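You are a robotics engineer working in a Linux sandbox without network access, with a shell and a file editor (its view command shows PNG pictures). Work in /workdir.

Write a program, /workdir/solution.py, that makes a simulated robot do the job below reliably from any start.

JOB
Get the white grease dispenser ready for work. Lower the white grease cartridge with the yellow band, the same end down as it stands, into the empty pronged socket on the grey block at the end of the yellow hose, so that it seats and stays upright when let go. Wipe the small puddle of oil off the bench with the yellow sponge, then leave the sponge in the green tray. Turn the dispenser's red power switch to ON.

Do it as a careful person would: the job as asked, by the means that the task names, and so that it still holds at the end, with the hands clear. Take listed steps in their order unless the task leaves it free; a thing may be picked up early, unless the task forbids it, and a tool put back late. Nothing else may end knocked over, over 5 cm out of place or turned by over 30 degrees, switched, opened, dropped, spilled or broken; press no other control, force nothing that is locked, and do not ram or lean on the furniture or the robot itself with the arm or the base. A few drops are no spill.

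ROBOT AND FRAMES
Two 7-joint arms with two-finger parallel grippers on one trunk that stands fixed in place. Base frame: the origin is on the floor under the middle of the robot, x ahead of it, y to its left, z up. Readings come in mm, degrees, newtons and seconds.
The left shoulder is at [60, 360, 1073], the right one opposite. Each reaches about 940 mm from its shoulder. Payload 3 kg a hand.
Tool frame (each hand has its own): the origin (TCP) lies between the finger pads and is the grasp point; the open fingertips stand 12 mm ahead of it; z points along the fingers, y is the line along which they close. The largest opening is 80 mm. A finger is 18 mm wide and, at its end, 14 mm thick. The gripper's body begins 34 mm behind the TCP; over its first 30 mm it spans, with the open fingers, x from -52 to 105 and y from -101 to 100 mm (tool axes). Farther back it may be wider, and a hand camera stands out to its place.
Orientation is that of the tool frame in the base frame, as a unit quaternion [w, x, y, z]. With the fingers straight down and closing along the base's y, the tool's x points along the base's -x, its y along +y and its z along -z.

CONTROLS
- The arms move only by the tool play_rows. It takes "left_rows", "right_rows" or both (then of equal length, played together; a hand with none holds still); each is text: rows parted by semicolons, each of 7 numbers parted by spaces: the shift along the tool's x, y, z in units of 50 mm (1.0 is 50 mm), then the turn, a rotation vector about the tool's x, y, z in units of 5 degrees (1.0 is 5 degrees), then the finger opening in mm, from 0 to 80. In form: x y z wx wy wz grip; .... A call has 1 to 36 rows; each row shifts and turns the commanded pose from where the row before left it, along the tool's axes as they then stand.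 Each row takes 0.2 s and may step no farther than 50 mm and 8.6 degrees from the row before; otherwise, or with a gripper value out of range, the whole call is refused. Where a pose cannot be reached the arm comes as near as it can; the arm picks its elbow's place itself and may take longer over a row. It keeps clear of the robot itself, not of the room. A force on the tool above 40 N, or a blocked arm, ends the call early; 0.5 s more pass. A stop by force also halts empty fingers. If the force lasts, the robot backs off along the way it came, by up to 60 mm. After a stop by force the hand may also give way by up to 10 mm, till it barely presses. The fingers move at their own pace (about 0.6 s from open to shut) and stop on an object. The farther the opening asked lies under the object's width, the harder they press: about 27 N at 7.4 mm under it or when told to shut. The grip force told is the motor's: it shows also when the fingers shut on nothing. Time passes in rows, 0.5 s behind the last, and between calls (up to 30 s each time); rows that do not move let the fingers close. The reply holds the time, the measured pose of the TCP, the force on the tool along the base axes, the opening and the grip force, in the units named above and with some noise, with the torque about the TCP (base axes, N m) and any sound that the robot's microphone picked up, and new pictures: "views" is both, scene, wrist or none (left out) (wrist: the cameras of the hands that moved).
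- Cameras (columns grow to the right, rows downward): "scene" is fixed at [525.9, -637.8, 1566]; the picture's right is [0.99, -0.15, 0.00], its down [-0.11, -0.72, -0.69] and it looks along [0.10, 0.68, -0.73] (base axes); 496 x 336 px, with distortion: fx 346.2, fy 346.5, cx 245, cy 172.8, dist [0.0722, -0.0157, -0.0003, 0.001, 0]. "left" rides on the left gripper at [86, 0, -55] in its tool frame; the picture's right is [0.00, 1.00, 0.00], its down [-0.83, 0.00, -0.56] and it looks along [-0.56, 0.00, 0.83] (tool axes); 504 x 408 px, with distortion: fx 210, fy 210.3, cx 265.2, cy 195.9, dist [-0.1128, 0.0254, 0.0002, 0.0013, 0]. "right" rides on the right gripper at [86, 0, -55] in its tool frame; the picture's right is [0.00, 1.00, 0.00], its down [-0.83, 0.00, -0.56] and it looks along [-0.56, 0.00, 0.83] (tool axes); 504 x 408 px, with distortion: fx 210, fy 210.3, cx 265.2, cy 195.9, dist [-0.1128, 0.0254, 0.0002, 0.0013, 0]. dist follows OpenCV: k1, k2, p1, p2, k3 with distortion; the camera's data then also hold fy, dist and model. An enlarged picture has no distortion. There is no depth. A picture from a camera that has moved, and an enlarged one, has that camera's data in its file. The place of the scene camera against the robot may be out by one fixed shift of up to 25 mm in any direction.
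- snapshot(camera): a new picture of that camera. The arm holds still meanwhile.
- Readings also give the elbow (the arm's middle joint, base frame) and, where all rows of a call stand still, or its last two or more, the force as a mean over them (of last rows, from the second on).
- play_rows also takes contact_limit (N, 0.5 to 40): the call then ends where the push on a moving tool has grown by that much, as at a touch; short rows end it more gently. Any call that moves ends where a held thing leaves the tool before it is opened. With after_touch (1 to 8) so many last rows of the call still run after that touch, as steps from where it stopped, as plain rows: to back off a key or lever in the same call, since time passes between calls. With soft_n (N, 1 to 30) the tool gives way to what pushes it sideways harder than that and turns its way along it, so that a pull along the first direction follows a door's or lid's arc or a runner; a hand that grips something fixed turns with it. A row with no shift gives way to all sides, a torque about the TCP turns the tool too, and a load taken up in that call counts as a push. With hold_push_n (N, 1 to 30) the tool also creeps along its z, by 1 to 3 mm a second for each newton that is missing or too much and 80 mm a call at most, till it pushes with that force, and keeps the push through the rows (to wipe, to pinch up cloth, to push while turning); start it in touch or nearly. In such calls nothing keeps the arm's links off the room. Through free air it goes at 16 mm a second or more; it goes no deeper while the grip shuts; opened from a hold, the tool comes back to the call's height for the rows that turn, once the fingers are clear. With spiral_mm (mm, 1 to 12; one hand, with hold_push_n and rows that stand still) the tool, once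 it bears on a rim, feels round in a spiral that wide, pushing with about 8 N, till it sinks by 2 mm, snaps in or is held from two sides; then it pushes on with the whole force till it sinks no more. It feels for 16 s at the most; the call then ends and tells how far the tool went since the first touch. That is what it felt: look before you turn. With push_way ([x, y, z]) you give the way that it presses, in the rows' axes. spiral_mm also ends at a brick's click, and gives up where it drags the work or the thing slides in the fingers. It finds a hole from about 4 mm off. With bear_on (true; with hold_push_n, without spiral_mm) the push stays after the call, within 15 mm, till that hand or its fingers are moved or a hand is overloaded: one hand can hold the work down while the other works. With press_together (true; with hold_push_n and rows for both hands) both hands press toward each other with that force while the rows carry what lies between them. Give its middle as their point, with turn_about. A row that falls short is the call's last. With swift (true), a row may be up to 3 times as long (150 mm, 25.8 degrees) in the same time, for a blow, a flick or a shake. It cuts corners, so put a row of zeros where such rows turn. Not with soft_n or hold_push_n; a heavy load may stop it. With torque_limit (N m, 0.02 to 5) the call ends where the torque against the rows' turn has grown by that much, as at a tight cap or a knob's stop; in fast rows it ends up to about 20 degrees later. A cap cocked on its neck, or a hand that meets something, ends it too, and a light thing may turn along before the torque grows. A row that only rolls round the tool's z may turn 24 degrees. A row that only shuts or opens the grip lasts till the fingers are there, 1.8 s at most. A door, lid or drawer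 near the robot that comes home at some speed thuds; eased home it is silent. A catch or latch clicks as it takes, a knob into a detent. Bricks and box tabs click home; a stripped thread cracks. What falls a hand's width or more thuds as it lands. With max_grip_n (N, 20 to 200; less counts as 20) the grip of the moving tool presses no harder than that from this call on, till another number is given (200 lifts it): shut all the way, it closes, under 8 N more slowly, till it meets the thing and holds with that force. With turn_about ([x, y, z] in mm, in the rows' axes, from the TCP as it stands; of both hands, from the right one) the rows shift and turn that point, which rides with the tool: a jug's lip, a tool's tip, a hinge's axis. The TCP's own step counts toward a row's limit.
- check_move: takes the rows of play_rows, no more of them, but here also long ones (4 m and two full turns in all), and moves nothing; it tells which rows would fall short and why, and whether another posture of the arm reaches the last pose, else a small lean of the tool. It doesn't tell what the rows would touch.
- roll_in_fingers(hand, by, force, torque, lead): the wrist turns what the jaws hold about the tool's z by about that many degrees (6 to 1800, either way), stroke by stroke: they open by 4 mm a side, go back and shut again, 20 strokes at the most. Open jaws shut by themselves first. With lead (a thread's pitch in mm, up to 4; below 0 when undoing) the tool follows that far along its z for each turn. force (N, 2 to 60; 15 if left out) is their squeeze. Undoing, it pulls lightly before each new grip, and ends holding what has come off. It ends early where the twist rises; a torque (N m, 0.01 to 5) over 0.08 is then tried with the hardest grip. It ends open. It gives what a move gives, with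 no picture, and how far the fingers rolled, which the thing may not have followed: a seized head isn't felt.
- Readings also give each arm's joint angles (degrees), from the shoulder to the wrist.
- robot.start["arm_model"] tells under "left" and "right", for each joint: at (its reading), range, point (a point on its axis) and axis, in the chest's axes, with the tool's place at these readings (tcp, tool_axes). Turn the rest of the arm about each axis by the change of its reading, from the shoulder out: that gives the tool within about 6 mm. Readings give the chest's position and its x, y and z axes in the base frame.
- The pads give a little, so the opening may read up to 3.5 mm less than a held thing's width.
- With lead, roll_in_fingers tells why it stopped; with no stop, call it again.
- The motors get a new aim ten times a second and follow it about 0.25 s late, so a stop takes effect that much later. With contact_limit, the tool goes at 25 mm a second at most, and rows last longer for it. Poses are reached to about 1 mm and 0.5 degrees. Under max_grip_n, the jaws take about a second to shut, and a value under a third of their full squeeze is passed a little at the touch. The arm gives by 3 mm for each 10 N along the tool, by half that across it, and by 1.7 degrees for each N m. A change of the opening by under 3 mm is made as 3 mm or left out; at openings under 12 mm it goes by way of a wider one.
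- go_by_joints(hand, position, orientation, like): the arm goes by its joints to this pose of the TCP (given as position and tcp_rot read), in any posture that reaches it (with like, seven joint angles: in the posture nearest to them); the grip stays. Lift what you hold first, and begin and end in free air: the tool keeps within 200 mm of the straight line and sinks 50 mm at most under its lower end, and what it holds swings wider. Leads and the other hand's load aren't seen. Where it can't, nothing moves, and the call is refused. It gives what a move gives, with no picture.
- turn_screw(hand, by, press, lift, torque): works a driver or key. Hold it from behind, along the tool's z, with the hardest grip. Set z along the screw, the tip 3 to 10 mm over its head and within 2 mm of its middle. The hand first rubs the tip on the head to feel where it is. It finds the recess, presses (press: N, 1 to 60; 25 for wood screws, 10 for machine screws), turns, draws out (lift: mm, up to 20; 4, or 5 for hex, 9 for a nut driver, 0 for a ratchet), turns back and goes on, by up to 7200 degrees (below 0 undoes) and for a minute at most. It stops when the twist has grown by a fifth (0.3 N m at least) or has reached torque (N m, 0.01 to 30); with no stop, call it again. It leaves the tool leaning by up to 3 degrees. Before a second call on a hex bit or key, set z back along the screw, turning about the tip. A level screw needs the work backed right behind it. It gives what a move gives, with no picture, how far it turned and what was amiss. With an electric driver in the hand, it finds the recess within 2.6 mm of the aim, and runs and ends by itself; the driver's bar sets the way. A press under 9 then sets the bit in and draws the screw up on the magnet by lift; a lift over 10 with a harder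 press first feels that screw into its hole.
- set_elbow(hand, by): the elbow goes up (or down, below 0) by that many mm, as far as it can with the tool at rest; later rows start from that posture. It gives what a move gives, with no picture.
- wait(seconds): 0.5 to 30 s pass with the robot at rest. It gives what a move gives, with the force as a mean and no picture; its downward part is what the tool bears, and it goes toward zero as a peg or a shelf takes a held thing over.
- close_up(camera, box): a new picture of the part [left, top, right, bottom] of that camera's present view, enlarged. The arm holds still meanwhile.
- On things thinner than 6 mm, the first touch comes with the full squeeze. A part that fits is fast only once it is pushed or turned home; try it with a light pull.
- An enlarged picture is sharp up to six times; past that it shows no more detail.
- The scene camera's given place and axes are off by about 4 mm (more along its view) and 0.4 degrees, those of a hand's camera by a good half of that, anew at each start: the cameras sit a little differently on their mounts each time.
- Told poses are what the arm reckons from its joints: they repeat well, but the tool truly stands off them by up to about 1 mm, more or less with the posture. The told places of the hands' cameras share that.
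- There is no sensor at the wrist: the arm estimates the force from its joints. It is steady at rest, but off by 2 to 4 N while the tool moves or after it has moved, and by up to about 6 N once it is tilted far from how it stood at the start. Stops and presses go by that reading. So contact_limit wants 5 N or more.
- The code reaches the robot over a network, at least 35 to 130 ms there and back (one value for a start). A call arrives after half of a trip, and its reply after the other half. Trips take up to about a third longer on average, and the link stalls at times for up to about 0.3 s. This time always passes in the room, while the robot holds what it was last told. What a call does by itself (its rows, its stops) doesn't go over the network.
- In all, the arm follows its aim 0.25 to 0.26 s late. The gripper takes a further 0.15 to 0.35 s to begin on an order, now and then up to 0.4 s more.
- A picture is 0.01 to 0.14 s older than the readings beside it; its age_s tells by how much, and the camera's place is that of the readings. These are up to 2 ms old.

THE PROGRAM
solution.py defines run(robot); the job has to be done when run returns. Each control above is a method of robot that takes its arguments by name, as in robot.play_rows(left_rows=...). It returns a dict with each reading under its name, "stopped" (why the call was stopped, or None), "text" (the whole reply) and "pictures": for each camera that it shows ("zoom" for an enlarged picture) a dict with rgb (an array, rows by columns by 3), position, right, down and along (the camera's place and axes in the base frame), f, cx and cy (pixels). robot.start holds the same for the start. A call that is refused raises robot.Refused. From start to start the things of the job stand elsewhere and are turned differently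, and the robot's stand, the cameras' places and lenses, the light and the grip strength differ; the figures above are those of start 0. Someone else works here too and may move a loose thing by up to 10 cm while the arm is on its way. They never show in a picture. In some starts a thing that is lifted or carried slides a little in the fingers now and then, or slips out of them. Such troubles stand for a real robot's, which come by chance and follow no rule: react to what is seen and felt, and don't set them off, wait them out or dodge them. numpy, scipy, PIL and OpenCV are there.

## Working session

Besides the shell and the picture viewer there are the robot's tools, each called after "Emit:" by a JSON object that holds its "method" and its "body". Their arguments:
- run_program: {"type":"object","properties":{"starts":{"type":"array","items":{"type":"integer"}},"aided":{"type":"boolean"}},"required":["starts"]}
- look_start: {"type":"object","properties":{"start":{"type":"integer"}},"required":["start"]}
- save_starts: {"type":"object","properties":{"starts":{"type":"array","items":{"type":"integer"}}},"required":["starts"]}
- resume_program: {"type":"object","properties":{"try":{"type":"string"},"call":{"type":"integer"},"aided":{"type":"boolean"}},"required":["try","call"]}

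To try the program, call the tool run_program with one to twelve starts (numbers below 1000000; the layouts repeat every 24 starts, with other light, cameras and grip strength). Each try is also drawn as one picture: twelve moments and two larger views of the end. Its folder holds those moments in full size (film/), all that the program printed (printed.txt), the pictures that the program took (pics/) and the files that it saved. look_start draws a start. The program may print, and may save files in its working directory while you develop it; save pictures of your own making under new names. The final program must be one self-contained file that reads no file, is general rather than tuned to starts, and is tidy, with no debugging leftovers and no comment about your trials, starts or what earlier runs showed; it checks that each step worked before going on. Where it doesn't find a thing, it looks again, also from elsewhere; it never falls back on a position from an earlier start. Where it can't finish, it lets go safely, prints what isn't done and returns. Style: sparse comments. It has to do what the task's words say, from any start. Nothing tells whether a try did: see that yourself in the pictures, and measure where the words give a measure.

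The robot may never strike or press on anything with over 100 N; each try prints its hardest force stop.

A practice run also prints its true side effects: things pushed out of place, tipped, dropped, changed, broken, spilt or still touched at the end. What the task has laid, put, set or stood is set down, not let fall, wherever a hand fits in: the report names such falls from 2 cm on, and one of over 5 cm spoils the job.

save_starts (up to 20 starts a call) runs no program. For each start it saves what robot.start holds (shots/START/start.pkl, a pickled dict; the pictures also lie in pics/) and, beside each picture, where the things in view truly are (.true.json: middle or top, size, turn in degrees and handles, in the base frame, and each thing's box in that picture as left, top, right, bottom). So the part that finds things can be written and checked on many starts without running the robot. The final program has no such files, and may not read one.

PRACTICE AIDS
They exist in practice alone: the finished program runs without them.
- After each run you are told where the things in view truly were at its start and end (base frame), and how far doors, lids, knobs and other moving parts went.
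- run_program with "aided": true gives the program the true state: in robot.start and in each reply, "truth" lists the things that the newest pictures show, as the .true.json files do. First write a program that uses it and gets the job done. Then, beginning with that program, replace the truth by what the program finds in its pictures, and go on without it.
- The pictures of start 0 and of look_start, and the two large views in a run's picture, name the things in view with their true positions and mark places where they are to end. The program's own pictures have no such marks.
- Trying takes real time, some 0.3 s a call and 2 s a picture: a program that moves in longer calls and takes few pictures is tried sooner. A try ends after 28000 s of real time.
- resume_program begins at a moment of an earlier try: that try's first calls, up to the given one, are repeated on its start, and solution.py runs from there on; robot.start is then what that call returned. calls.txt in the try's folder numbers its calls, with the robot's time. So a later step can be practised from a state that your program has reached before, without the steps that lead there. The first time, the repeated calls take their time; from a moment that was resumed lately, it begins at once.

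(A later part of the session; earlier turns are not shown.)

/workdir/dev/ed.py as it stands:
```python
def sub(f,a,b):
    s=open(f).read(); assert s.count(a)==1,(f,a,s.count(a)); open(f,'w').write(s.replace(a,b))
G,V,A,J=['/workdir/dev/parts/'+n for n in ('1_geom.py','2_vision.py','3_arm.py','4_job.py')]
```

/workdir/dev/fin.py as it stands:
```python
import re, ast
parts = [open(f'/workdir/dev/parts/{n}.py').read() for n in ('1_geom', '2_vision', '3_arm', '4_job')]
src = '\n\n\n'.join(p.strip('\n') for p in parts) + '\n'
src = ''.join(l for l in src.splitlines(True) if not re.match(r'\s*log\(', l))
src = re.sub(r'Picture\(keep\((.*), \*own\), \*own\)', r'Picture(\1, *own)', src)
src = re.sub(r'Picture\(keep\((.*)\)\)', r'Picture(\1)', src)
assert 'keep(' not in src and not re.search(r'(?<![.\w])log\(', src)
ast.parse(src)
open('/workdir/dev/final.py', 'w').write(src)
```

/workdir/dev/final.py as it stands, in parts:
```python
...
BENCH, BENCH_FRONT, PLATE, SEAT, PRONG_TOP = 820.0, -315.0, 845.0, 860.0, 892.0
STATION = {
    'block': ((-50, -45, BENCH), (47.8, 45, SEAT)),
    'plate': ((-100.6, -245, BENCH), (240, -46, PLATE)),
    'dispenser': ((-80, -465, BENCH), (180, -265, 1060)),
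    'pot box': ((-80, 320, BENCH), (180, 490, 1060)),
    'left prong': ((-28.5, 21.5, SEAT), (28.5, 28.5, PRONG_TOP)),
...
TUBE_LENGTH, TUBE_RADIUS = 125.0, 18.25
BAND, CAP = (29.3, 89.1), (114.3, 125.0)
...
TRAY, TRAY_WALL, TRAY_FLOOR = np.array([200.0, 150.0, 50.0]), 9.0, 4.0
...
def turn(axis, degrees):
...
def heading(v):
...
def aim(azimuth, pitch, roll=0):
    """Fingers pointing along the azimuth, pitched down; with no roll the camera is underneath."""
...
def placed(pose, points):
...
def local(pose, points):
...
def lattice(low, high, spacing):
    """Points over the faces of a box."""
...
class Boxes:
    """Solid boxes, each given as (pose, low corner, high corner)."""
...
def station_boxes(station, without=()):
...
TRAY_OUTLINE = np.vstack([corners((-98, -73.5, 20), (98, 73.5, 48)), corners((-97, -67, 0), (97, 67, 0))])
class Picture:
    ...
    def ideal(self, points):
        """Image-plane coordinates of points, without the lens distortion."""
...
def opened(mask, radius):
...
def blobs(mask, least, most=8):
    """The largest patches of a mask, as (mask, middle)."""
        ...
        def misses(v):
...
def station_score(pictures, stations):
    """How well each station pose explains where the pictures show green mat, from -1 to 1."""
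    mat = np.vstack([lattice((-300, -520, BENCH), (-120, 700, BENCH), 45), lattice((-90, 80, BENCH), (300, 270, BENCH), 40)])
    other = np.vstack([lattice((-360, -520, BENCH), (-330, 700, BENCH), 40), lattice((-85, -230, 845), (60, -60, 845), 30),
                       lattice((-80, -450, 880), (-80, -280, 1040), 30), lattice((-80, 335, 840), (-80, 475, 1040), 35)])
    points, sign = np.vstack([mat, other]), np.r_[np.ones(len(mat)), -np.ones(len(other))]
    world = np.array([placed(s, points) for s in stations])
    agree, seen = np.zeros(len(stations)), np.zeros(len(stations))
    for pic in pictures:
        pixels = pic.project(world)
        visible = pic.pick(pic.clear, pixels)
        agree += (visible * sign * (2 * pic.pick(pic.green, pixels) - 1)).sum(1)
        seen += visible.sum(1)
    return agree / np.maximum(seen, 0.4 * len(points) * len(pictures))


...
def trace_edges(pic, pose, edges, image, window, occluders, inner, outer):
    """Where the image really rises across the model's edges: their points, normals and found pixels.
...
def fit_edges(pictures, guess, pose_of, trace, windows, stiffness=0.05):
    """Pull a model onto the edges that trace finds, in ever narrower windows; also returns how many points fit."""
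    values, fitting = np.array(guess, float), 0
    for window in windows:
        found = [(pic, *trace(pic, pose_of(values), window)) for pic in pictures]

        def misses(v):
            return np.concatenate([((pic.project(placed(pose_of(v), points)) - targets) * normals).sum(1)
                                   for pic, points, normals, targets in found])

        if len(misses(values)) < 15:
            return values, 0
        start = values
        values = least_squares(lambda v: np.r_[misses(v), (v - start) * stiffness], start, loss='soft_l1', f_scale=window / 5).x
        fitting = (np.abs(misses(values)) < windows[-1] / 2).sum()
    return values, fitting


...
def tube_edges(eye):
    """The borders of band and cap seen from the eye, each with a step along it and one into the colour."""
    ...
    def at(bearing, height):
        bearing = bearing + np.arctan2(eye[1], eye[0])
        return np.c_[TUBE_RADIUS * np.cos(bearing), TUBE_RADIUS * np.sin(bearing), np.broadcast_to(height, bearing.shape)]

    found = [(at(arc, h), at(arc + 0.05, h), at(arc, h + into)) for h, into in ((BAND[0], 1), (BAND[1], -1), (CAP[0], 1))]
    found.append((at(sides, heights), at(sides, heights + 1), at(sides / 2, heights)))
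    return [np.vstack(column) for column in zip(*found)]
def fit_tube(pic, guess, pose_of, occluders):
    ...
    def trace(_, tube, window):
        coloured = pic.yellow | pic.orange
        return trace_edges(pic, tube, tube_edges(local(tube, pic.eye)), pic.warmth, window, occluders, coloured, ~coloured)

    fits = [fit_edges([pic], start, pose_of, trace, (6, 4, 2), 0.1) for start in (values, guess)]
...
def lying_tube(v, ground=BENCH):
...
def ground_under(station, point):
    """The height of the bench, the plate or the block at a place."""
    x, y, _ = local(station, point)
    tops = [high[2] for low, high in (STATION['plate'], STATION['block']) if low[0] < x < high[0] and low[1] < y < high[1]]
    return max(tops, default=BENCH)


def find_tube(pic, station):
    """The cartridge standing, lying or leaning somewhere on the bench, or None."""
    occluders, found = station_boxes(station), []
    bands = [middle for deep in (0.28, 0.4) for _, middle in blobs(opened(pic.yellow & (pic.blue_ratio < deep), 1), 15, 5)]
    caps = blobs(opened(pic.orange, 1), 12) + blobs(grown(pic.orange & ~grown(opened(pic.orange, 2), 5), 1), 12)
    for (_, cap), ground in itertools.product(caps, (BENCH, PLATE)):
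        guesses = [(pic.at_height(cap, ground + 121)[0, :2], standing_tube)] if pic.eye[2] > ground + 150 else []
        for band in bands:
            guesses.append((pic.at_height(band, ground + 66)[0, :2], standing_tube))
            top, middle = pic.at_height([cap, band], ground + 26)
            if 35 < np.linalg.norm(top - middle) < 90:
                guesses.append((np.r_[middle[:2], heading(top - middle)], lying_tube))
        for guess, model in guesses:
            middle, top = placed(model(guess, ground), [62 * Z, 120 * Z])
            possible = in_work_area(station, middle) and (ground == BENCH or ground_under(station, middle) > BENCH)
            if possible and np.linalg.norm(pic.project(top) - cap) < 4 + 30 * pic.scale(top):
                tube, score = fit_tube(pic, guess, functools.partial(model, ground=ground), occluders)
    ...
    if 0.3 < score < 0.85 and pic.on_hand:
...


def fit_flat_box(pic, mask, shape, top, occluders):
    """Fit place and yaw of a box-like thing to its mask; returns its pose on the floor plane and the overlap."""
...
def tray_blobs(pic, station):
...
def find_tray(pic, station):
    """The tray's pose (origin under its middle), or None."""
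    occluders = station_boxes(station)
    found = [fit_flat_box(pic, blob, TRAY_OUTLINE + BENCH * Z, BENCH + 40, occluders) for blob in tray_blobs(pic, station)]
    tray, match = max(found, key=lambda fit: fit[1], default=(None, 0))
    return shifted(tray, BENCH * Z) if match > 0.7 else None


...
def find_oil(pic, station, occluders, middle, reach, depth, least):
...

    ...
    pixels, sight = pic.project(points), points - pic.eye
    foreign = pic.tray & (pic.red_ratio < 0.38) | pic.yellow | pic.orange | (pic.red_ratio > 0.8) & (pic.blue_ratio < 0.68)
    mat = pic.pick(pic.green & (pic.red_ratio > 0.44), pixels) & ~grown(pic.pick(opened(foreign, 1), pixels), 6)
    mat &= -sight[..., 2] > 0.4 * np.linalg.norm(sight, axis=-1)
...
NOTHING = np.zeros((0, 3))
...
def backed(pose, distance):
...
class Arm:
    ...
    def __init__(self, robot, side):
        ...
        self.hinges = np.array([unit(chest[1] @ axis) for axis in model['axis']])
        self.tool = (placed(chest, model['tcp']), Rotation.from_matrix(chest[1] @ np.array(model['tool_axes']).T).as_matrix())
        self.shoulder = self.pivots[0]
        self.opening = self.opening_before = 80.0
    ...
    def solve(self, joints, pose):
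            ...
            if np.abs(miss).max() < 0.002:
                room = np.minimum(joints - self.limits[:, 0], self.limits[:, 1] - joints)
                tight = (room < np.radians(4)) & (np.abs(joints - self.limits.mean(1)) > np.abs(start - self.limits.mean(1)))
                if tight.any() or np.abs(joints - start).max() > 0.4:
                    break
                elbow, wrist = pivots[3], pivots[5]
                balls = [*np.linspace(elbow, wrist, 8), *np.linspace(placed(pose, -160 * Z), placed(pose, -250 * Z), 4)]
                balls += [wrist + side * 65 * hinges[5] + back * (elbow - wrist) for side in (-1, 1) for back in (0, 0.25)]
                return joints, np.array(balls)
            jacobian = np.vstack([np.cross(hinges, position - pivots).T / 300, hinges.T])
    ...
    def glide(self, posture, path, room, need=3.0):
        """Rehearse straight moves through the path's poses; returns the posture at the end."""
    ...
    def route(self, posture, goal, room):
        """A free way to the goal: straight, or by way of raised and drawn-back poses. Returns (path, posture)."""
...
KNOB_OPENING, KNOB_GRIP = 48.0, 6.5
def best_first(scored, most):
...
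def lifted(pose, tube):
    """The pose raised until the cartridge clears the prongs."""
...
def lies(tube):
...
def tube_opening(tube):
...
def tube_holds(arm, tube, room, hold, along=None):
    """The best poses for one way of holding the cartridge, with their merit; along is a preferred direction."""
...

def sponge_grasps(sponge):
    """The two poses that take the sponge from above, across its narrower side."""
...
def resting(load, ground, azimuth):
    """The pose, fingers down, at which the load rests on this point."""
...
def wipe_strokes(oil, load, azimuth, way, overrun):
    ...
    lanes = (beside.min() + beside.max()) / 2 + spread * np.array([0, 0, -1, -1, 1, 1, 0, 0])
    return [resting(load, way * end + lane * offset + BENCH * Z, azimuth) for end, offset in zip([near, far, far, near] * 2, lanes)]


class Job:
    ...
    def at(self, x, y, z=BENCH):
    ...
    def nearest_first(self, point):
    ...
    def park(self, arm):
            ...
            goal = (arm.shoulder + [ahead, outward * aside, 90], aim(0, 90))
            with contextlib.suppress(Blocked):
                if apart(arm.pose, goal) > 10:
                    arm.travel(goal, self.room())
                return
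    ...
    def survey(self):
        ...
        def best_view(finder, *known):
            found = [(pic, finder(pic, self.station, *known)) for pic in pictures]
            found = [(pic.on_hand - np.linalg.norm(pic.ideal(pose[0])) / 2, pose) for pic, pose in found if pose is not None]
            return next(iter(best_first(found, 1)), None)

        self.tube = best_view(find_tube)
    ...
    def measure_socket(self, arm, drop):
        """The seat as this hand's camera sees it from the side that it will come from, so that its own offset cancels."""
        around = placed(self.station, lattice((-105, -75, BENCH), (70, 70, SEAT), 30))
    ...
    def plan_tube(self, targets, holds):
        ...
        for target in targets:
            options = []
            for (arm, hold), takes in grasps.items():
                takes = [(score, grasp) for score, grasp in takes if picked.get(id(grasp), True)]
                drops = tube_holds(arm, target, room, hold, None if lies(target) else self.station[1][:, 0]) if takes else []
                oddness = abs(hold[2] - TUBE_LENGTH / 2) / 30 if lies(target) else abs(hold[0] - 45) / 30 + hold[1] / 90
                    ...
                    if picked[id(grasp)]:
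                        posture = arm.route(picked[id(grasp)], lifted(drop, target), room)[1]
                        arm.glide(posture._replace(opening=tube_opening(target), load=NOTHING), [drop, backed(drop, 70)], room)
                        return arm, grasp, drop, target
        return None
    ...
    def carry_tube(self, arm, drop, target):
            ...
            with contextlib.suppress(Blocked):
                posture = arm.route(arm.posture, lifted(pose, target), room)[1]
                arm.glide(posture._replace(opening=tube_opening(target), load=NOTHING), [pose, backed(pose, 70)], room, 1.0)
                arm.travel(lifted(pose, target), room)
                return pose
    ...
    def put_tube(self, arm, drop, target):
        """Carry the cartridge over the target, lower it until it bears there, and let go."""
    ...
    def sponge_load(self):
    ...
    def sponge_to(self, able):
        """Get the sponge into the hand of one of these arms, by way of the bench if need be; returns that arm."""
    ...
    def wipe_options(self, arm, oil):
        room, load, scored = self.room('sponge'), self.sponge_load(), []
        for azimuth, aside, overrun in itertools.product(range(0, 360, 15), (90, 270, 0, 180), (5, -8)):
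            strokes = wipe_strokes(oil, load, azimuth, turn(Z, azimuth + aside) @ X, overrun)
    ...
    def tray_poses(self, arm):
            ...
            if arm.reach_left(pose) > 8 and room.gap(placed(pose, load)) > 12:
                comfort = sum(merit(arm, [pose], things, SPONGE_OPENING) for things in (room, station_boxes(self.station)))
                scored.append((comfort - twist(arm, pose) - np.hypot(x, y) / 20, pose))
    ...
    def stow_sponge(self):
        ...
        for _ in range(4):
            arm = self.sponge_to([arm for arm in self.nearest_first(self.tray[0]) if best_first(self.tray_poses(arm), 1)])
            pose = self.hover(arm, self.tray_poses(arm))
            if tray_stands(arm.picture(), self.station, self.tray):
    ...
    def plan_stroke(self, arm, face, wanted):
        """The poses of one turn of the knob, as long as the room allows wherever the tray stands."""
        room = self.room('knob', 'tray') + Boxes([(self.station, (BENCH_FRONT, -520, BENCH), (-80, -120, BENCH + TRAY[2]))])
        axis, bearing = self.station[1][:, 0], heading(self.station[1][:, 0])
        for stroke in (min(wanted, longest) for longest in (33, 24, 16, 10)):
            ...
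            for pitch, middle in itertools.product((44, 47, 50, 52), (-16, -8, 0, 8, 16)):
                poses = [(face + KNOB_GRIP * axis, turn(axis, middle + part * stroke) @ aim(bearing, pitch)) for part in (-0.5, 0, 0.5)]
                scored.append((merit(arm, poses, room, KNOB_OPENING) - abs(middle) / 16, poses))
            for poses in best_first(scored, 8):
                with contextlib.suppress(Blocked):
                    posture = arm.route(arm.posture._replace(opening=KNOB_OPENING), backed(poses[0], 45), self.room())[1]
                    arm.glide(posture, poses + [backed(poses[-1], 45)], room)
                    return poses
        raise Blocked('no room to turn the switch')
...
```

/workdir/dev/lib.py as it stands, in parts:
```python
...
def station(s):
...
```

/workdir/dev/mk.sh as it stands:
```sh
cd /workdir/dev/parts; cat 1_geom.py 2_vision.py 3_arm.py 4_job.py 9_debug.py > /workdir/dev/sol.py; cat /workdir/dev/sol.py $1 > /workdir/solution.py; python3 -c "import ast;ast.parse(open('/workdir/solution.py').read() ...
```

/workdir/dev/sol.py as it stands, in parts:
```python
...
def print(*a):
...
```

```bash
cd /workdir/dev; python3 - <<'E'
from ed import *
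sub(V, """    mat = np.vstack([lattice((-300, -520, BENCH), (-120, 700, BENCH), 45), lattice((-90, 80, BENCH), (300, 270, BENCH), 40)])
    other = np.vstack([lattice((-360, -520, BENCH), (-330, 700, BENCH), 40), lattice((-85, -230, 845), (60, -60, 845), 30),
                       lattice((-80, -450, 880), (-80, -280, 1040), 30), lattice((-80, 335, 840), (-80, 475, 1040), 35)])
""", """    mat = np.vstack([lattice((-300, -520, BENCH), (-120, 700, BENCH), 45),
                     lattice((-90, 80, BENCH), (300, 270, BENCH), 40)])
    other = np.vstack([lattice((-360, -520, BENCH), (-330, 700, BENCH), 40),
                       lattice((-85, -230, PLATE), (60, -60, PLATE), 30),
                       lattice((-80, -450, 880), (-80, -280, 1040), 30),
                       lattice((-80, 335, 840), (-80, 475, 1040), 35)])
""")
sub(V, """        values = least_squares(lambda v: np.r_[misses(v), (v - start) * stiffness], start, loss='soft_l1', f_scale=window / 5).x
""", """        values = least_squares(lambda v: np.r_[misses(v), (v - start) * stiffness], start, loss='soft_l1',
                               f_scale=window / 5).x
""")
sub(V, """        return np.c_[TUBE_RADIUS * np.cos(bearing), TUBE_RADIUS * np.sin(bearing), np.broadcast_to(height, bearing.shape)]

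    found = [(at(arc, h), at(arc + 0.05, h), at(arc, h + into)) for h, into in ((BAND[0], 1), (BAND[1], -1), (CAP[0], 1))]
""", """        height = np.broadcast_to(height, bearing.shape)
        return np.c_[TUBE_RADIUS * np.cos(bearing), TUBE_RADIUS * np.sin(bearing), height]

    borders = (BAND[0], 1), (BAND[1], -1), (CAP[0], 1)
    found = [(at(arc, h), at(arc + 0.05, h), at(arc, h + into)) for h, into in borders]
""")
sub(V, """        coloured = pic.yellow | pic.orange
        return trace_edges(pic, tube, tube_edges(local(tube, pic.eye)), pic.warmth, window, occluders, coloured, ~coloured)
""", """        edges, coloured = tube_edges(local(tube, pic.eye)), pic.yellow | pic.orange
        return trace_edges(pic, tube, edges, pic.warmth, window, occluders, coloured, ~coloured)
""")
sub(V, """    tops = [high[2] for low, high in (STATION['plate'], STATION['block']) if low[0] < x < high[0] and low[1] < y < high[1]]
    return max(tops, default=BENCH)
""", """    raised = STATION['plate'], STATION['block']
    return max((high[2] for low, high in raised if low[0] < x < high[0] and low[1] < y < high[1]), default=BENCH)
""")
sub(V, """    bands = [middle for deep in (0.28, 0.4) for _, middle in blobs(opened(pic.yellow & (pic.blue_ratio < deep), 1), 15, 5)]
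""", """    yellows = [opened(pic.yellow & (pic.blue_ratio < deep), 1) for deep in (0.28, 0.4)]
    bands = [middle for mask in yellows for _, middle in blobs(mask, 15, 5)]
""")
sub(V, """    occluders = station_boxes(station)
    found = [fit_flat_box(pic, blob, TRAY_OUTLINE + BENCH * Z, BENCH + 40, occluders) for blob in tray_blobs(pic, station)]
""", """    shape, occluders = TRAY_OUTLINE + BENCH * Z, station_boxes(station)
    found = [fit_flat_box(pic, blob, shape, BENCH + 40, occluders) for blob in tray_blobs(pic, station)]
""")
sub(V, """    foreign = pic.tray & (pic.red_ratio < 0.38) | pic.yellow | pic.orange | (pic.red_ratio > 0.8) & (pic.blue_ratio < 0.68)
""", """    warm = pic.yellow | pic.orange | (pic.red_ratio > 0.8) & (pic.blue_ratio < 0.68)
    foreign = warm | pic.tray & (pic.red_ratio < 0.38)
""")
sub(A, """        self.tool = (placed(chest, model['tcp']), Rotation.from_matrix(chest[1] @ np.array(model['tool_axes']).T).as_matrix())
""", """        tool_axes = Rotation.from_matrix(chest[1] @ np.array(model['tool_axes']).T).as_matrix()
        self.tool = (placed(chest, model['tcp']), tool_axes)
""")
sub(A, """                room = np.minimum(joints - self.limits[:, 0], self.limits[:, 1] - joints)
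                tight = (room < np.radians(4)) & (np.abs(joints - self.limits.mean(1)) > np.abs(start - self.limits.mean(1)))
                if tight.any() or np.abs(joints - start).max() > 0.4:
                    break
                elbow, wrist = pivots[3], pivots[5]
                balls = [*np.linspace(elbow, wrist, 8), *np.linspace(placed(pose, -160 * Z), placed(pose, -250 * Z), 4)]
                balls += [wrist + side * 65 * hinges[5] + back * (elbow - wrist) for side in (-1, 1) for back in (0, 0.25)]
""", """                spare, spare_before = (np.abs(self.limits - q[:, None]).min(1) for q in (joints, start))
                beyond = (joints < self.limits[:, 0]) | (joints > self.limits[:, 1])
                tight = beyond | (spare < np.radians(4)) & (spare < spare_before)
                if tight.any() or np.abs(joints - start).max() > 0.4:
                    break
                elbow, wrist = pivots[3], pivots[5]
                balls = [*np.linspace(elbow, wrist, 8), *np.linspace(placed(pose, -160 * Z), placed(pose, -250 * Z), 4)]
                balls += [wrist + side * hinges[5] + up * (elbow - wrist) for side in (-65, 65) for up in (0, 0.25)]
""") if False else None
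sub(A, """                tight = (room < np.radians(4)) & (np.abs(joints - self.limits.mean(1)) > np.abs(start - self.limits.mean(1)))
                if tight.any() or np.abs(joints - start).max() > 0.4:
""", """                outward = np.abs(joints - self.limits.mean(1)) > np.abs(start - self.limits.mean(1))
                if (outward & (room < np.radians(4))).any() or np.abs(joints - start).max() > 0.4:
""")
sub(A, """[wrist + side * 65 * hinges[5] + back * (elbow - wrist) for side in (-1, 1) for back in (0, 0.25)]""",
       """[wrist + side * hinges[5] + back * (elbow - wrist) for side in (-65, 65) for back in (0, 0.25)]""")
sub(J, """    return [resting(load, way * end + lane * offset + BENCH * Z, azimuth) for end, offset in zip([near, far, far, near] * 2, lanes)]
""", """    ends = [near, far, far, near] * 2
    return [resting(load, way * end + lane * offset + BENCH * Z, azimuth) for end, offset in zip(ends, lanes)]
""")
sub(J, """            found = [(pic.on_hand - np.linalg.norm(pic.ideal(pose[0])) / 2, pose) for pic, pose in found if pose is not None]
            return next(iter(best_first(found, 1)), None)
""", """            scored = [(pic.on_hand - np.linalg.norm(pic.ideal(pose[0])) / 2, pose) for pic, pose in found if pose]
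            return next(iter(best_first(scored, 1)), None)
""")
sub(J, '"""The seat as this hand\'s camera sees it from the side that it will come from, so that its own offset cancels."""',
       '"""The seat as this hand\'s camera sees it from the side of approach, so that the camera\'s offset cancels."""')
sub(J, """            options = []
            for (arm, hold), takes in grasps.items():
""", """            options, along = [], None if lies(target) else self.station[1][:, 0]
            for (arm, hold), takes in grasps.items():
""")
sub(J, """tube_holds(arm, target, room, hold, None if lies(target) else self.station[1][:, 0]) if takes else []""", """tube_holds(arm, target, room, hold, along) if takes else []""")
sub(J, """                        posture = arm.route(picked[id(grasp)], lifted(drop, target), room)[1]
                        arm.glide(posture._replace(opening=tube_opening(target), load=NOTHING), [drop, backed(drop, 70)], room)
""", """                        rehearse_drop(arm, picked[id(grasp)], drop, target, room)
""")
sub(J, """                posture = arm.route(arm.posture, lifted(pose, target), room)[1]
                arm.glide(posture._replace(opening=tube_opening(target), load=NOTHING), [pose, backed(pose, 70)], room, 1.0)
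""", """                rehearse_drop(arm, arm.posture, pose, target, room, 1.0)
""")
sub(J, """def sponge_grasps(sponge):""", """def rehearse_drop(arm, posture, drop, target, room, need=3.0):
    \"\"\"Raise Blocked unless the arm can carry the cartridge to the target, let go and draw back.\"\"\"
    posture = arm.route(posture, lifted(drop, target), room)[1]
    arm.glide(posture._replace(opening=tube_opening(target), load=NOTHING), [drop, backed(drop, 70)], room, need)


def sponge_grasps(sponge):""")
sub(J, """        room, load, scored = self.room('sponge'), self.sponge_load(), []
        for x, y, azimuth in""", """        room, equipment, load, scored = self.room('sponge'), station_boxes(self.station), self.sponge_load(), []
        for x, y, azimuth in""")
sub(J, "for things in (room, station_boxes(self.station)))", "for things in (room, equipment))")
sub(J, """            arm = self.sponge_to([arm for arm in self.nearest_first(self.tray[0]) if best_first(self.tray_poses(arm), 1)])
""", """            able = [arm for arm in self.nearest_first(self.tray[0]) if best_first(self.tray_poses(arm), 1)]
            arm = self.sponge_to(able)
""")
sub(J, """        room = self.room('knob', 'tray') + Boxes([(self.station, (BENCH_FRONT, -520, BENCH), (-80, -120, BENCH + TRAY[2]))])
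""", """        any_tray = Boxes([(self.station, (BENCH_FRONT, -520, BENCH), (-80, -120, BENCH + TRAY[2]))])
        room, posture = self.room('knob', 'tray') + any_tray, arm.posture._replace(opening=KNOB_OPENING)
""")
sub(J, """                poses = [(face + KNOB_GRIP * axis, turn(axis, middle + part * stroke) @ aim(bearing, pitch)) for part in (-0.5, 0, 0.5)]
""", """                rolls = middle - stroke / 2, middle, middle + stroke / 2
                poses = [(face + KNOB_GRIP * axis, turn(axis, roll) @ aim(bearing, pitch)) for roll in rolls]
""")
sub(J, """                    posture = arm.route(arm.posture._replace(opening=KNOB_OPENING), backed(poses[0], 45), self.room())[1]
                    arm.glide(posture, poses + [backed(poses[-1], 45)], room)
""", """                    ready = arm.route(posture, backed(poses[0], 45), self.room())[1]
                    arm.glide(ready, poses + [backed(poses[-1], 45)], room)
""")
sub(J, """            with contextlib.suppress(Blocked):
                self.put_tube(arm, arm.pose, lying_tube([*spot[:2], heading(tube[1][:, 2])]) if lies(tube) else (spot, np.eye(3)))
""", """            target = lying_tube([*spot[:2], heading(tube[1][:, 2])]) if lies(tube) else (spot, np.eye(3))
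            with contextlib.suppress(Blocked):
                self.put_tube(arm, arm.pose, target)
""")
E
python3 fin.py; awk 'length>120{print FNR": "length": "$0}' final.py; sh mk.sh; cat tp.py | head -40; sed -n 955,1110p final.py
```

```text
from lib import load,truth
import sol,time,sys
from sol import *
class Fake:
    Refused=KeyError
    def __init__(s,d): s.start=d
def mkjob(s):
    t=truth(s); J=Job(Fake(load(s))); k=t['cartridge socket']
    J.station=flat_pose(*k['top'][:2],k['yaw']+90); J.tube=standing_tube(t['grease cartridge']['centre'])
    cs=np.array(t['sponge']['corners']); e=cs[1]-cs[0] if np.linalg.norm(cs[1]-cs[0])>70 else cs[2]-cs[1]
    J.sponge=flat_pose(*t['sponge']['centre'][:2],heading(e),835); J.tray=flat_pose(*t['parts tray']['centre'][:2],t['parts tray']['yaw'],820)
    return J
if __name__=='__main__':
  for s in range(24):
    J=mkjob(s); t0=time.time()
    plan=J.plan_tube([J.socket()],SEATING_HOLDS); room=J.room('cartridge'); out=f'{s} '
    if plan:
        arm,g,d,_=plan
        out+=arm.side+' az %.0f pitch %.0f drop az %.0f'%(heading(g[1][:,2]),90-angle(g[1][:,2],-Z),heading(d[1][:,2])-heading(J.station[1][:,0]))+' gap %.0f %.0f reach %.0f %.0f'%(hand_gap([g],room,60),hand_gap([d],room,60),arm.reach_left(g),arm.reach_left(d))
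    J.tube=J.socket(); oil=placed(J.station,np.vstack([rings(1,[0])*[27,36,0]+[-187,-7,820]]))
    out+=' | wipe '+str([len(J.wipe_options(a,oil)) for a in J.arms])+' tray '+str([len(best_first(J.tray_poses(a),99)) for a in J.arms])
    face=placed(J.station,KNOB_FACE); a=J.nearest_first(face)[0]; J.sponge=shifted(J.tray,19*Z)
    try: poses=J.plan_stroke(a,face,90); out+=' '+a.side+' '+sol.LOG[-1]
    except Setback as e: out+=str(e)
    builtins.print(out,'%.1fs'%(time.time()-t0))
        pic = Picture(self.robot.snapshot(camera=self.side)['pictures'][self.side], *own)
        if around is None:
            return pic
        pixels, size = pic.project(around), np.array([pic.width, pic.height])
        half = size / 2 * np.clip((np.ptp(pixels, axis=0) / size).max(), 0.2, 1.0)
        middle = np.clip((pixels.min(0) + pixels.max(0)) / 2, half, size - half)
        box = [int(v) for v in (*(middle - half), *(middle + half))]
        return Picture(self.robot.close_up(camera=self.side, box=box)['pictures']['zoom'], *own)


# Ways to hold the cartridge: pitch and roll against its axis, and depth under its top.
SEATING_HOLDS = [(pitch, 0, 19) for pitch in (20, 30, 40, 50, 60, 75, 90)]
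STANDING_HOLDS = SEATING_HOLDS + [(0, 0, 30), (10, 0, 25), (0, 180, 30), (15, 180, 30), (30, 180, 19)]
LYING_HOLDS = list(itertools.product((0, 17, -17, 32, -32, 50, -50), (0, 180), (11, 36, 62, 88, 115)))
LYING_AZIMUTHS = (0, 7, -7, 14, -14, 28, -28, 42, -42, 58, -58)
HANDY_PLACE = (-150, 150)
SPONGE_OPENING, SPONGE_HELD, SPONGE_SQUEEZE = 76.0, 25.0, 20
KNOB_OPENING, KNOB_GRIP = 48.0, 6.5


def best_first(scored, most):
    return [item for score, item in sorted(scored, key=lambda pair: -pair[0])[:most] if score > -np.inf]


def merit(arm, poses, room, opening, load=NOTHING):
    """How comfortable the poses are for the arm: room for the hand and reach to spare."""
    reach = min(arm.reach_left(pose) for pose in poses)
    if reach < 3:
        return -np.inf
    gap = hand_gap(poses, room, opening, load)
    return -np.inf if gap < 4 else -100 / min(gap, 25) - 60 / min(reach, 40)


def twist(arm, pose):
    return angle(pose[1][:, 1], arm.pose[1][:, 1]) / 90


def lean(tube):
    return angle(tube[1][:, 2], Z)


def lowest(pose, points):
    return placed(pose, points)[:, 2].min()


def lifted(pose, tube):
    """The pose raised until the cartridge clears the prongs."""
    return shifted(pose, max(PRONG_TOP + 22 - lowest(tube, TUBE_POINTS), 20) * Z)


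def lies(tube):
    return lean(tube) > 60


def tube_opening(tube):
    return 45.0 if lies(tube) else 60.0


def tube_holds(arm, tube, room, hold, along=None):
    """The best poses for one way of holding the cartridge, with their merit; along is a preferred direction."""
    pitch, roll, depth = hold
    scored = []
    for azimuth in LYING_AZIMUTHS if lies(tube) else range(0, 360, 10):
        inward = turn(Z, azimuth) @ X
        pose = composed(tube, ((TUBE_LENGTH - depth) * Z - 5 * lies(tube) * inward, aim(azimuth, pitch, roll)))
        if arm.reach_left(pose) > 3:
            awkward = abs(azimuth) / 5 if lies(tube) else angle(pose[1][:, 2], unit(pose[0] - arm.shoulder) - Z) / 60
            awkward += 0 if along is None else angle(inward, along) / 60
            scored.append((merit(arm, [pose, backed(pose, 45)], room, tube_opening(tube)) - awkward, pose))
    return [pair for pair in sorted(scored, key=lambda pair: -pair[0])[:7:2] if pair[0] > -np.inf]


def pose_for(arm, drop, target):
    """The pose near drop that puts the held cartridge on the target."""
    axis, rotation = drop[1] @ arm.in_hand[1][:, 2], drop[1]
    if angle(axis, target[1][:, 2]) > 1.5:
        rotation = swing(axis, target[1][:, 2]) @ rotation
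    return placed(target, 10 * Z) - rotation @ placed(arm.in_hand, 10 * Z), rotation


def rehearse_drop(arm, posture, drop, target, room, need=3.0):
    """Raise Blocked unless the arm can carry the cartridge to the target, let go and draw back."""
    posture = arm.route(posture, lifted(drop, target), room)[1]
    arm.glide(posture._replace(opening=tube_opening(target), load=NOTHING), [drop, backed(drop, 70)], room, need)


def sponge_grasps(sponge):
    """The two poses that take the sponge from above, across its narrower side."""
    height = np.abs(sponge[1][2]) @ SPONGE
    lengthwise = next(axis for axis in sponge[1].T if abs(axis[2]) < 0.7)
    position = sponge[0] + (max(22, height - 26) - height / 2) * Z
    return [(position, aim(heading(lengthwise) + half, 90)) for half in (0, 180)]


def resting(load, ground, azimuth):
    """The pose, fingers down, at which the load rests on this point."""
    return ground + load[:, 2].max() * Z, aim(azimuth, 90)


def wipe_strokes(oil, load, azimuth, way, overrun):
    """Poses that land the sponge beside the oil and draw it to and fro over all of it."""
    lane, footprint = np.cross(Z, way), load @ aim(azimuth, 90).T
    along, beside = oil @ way, oil @ lane
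    near, far = along.min() - (footprint @ way).max() - 5, along.max() + overrun
    spread = max(np.ptp(beside) / 2 - (footprint @ lane).max() + 14, 7)
    lanes = (beside.min() + beside.max()) / 2 + spread * np.array([0, 0, -1, -1, 1, 1, 0, 0])
    ends = [near, far, far, near] * 2
    return [resting(load, way * end + lane * offset + BENCH * Z, azimuth) for end, offset in zip(ends, lanes)]


class Job:
    def __init__(self, robot):
        self.robot = robot
        self.arms = [Arm(robot, side) for side in ('left', 'right')]
        self.station = self.tube = self.sponge = self.tray = self.oil = self.working = None
        self.upset = False

    def room(self, *without):
        """Everything to keep clear of, but for the named things and those in a hand."""
        without += tuple(arm.holding for arm in self.arms)
        room = station_boxes(self.station, without)
        for name, pose, boxes in (('cartridge', self.tube, tube_boxes), ('sponge', self.sponge, sponge_boxes),
                                  ('tray', self.tray, tray_boxes)):
            if pose is not None and name not in without:
                room += boxes(pose)
        return room

    def at(self, x, y, z=BENCH):
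        return placed(self.station, (x, y, z))

    def nearest_first(self, point):
        return sorted(self.arms, key=lambda arm: np.linalg.norm(arm.shoulder - point))

    def free_spots(self, radius, near, *without):
        """Places on the open mat with at least this much room around them, the nearest first."""
        room = self.room(*without)
        spots = [self.at(x, y) for x in range(-270, 1, 30) for y in range(-240, 331, 30) if x - radius >= BENCH_FRONT]
        spots = [spot for spot in spots if room.gap(spot[None] + 15 * Z, far=radius) >= radius]
        return sorted(spots, key=lambda spot: np.linalg.norm(spot - near))

    def park(self, arm):
        outward = np.sign(arm.shoulder[1])
        for ahead, aside in ((340, 50), (380, -20), (300, 160)):
            goal = (arm.shoulder + [ahead, outward * aside, 90], aim(0, 90))
            with contextlib.suppress(Blocked):
                if apart(arm.pose, goal) > 10:
                    arm.travel(goal, self.room())
                return
        raise Setback(f'the {arm.side} arm finds no way back')

    def use(self, arm):
        """Clear the other arm out of this one's way."""
        if self.working is not arm:
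            self.park(self.arms[1 - self.arms.index(arm)])
            self.working = arm
```

```bash
cd /workdir/dev; python3 tp.py | sed 's/ [0-9.]*s$//' > /tmp/new.txt; cp sol.py /tmp/sol_new.py; cp good_debug_2.py sol.py; python3 tp.py | sed 's/ [0-9.]*s$//' > /tmp/old.txt; cp /tmp/sol_new.py sol.py; diff /tmp/old.txt /tmp/new.txt && echo same; wc -l /tmp/new.txt; head -3 /tmp/new.txt; cp final.py /workdir/solution.py; cd /workdir; python3 -c "import solution; print('ok')"; md5sum solution.py; grep -n "open(\|pickle\|log(\|keep(" solution.py
```

```text
same
24 /tmp/new.txt
0 left az -10 pitch 50 drop az -30 gap 40 27 reach 162 51 | wipe [25, 0] tray [0, 18] right stroke 33 5.38 52.0
1 left az 120 pitch 50 drop az -35 gap 18 35 reach 223 308 | wipe [25, 0] tray [18, 0] left stroke 33 5.38 52.0
2 left az 30 pitch 30 drop az -20 gap 23 33 reach 156 10 | wipe [25, 0] tray [0, 14] right stroke 33 5.38 52.0
ok
80757c5dea8ba7528c945e17ff1ae9d9  solution.py
702:    blue = np.log(colour[..., 2] / colour[..., 1])
```

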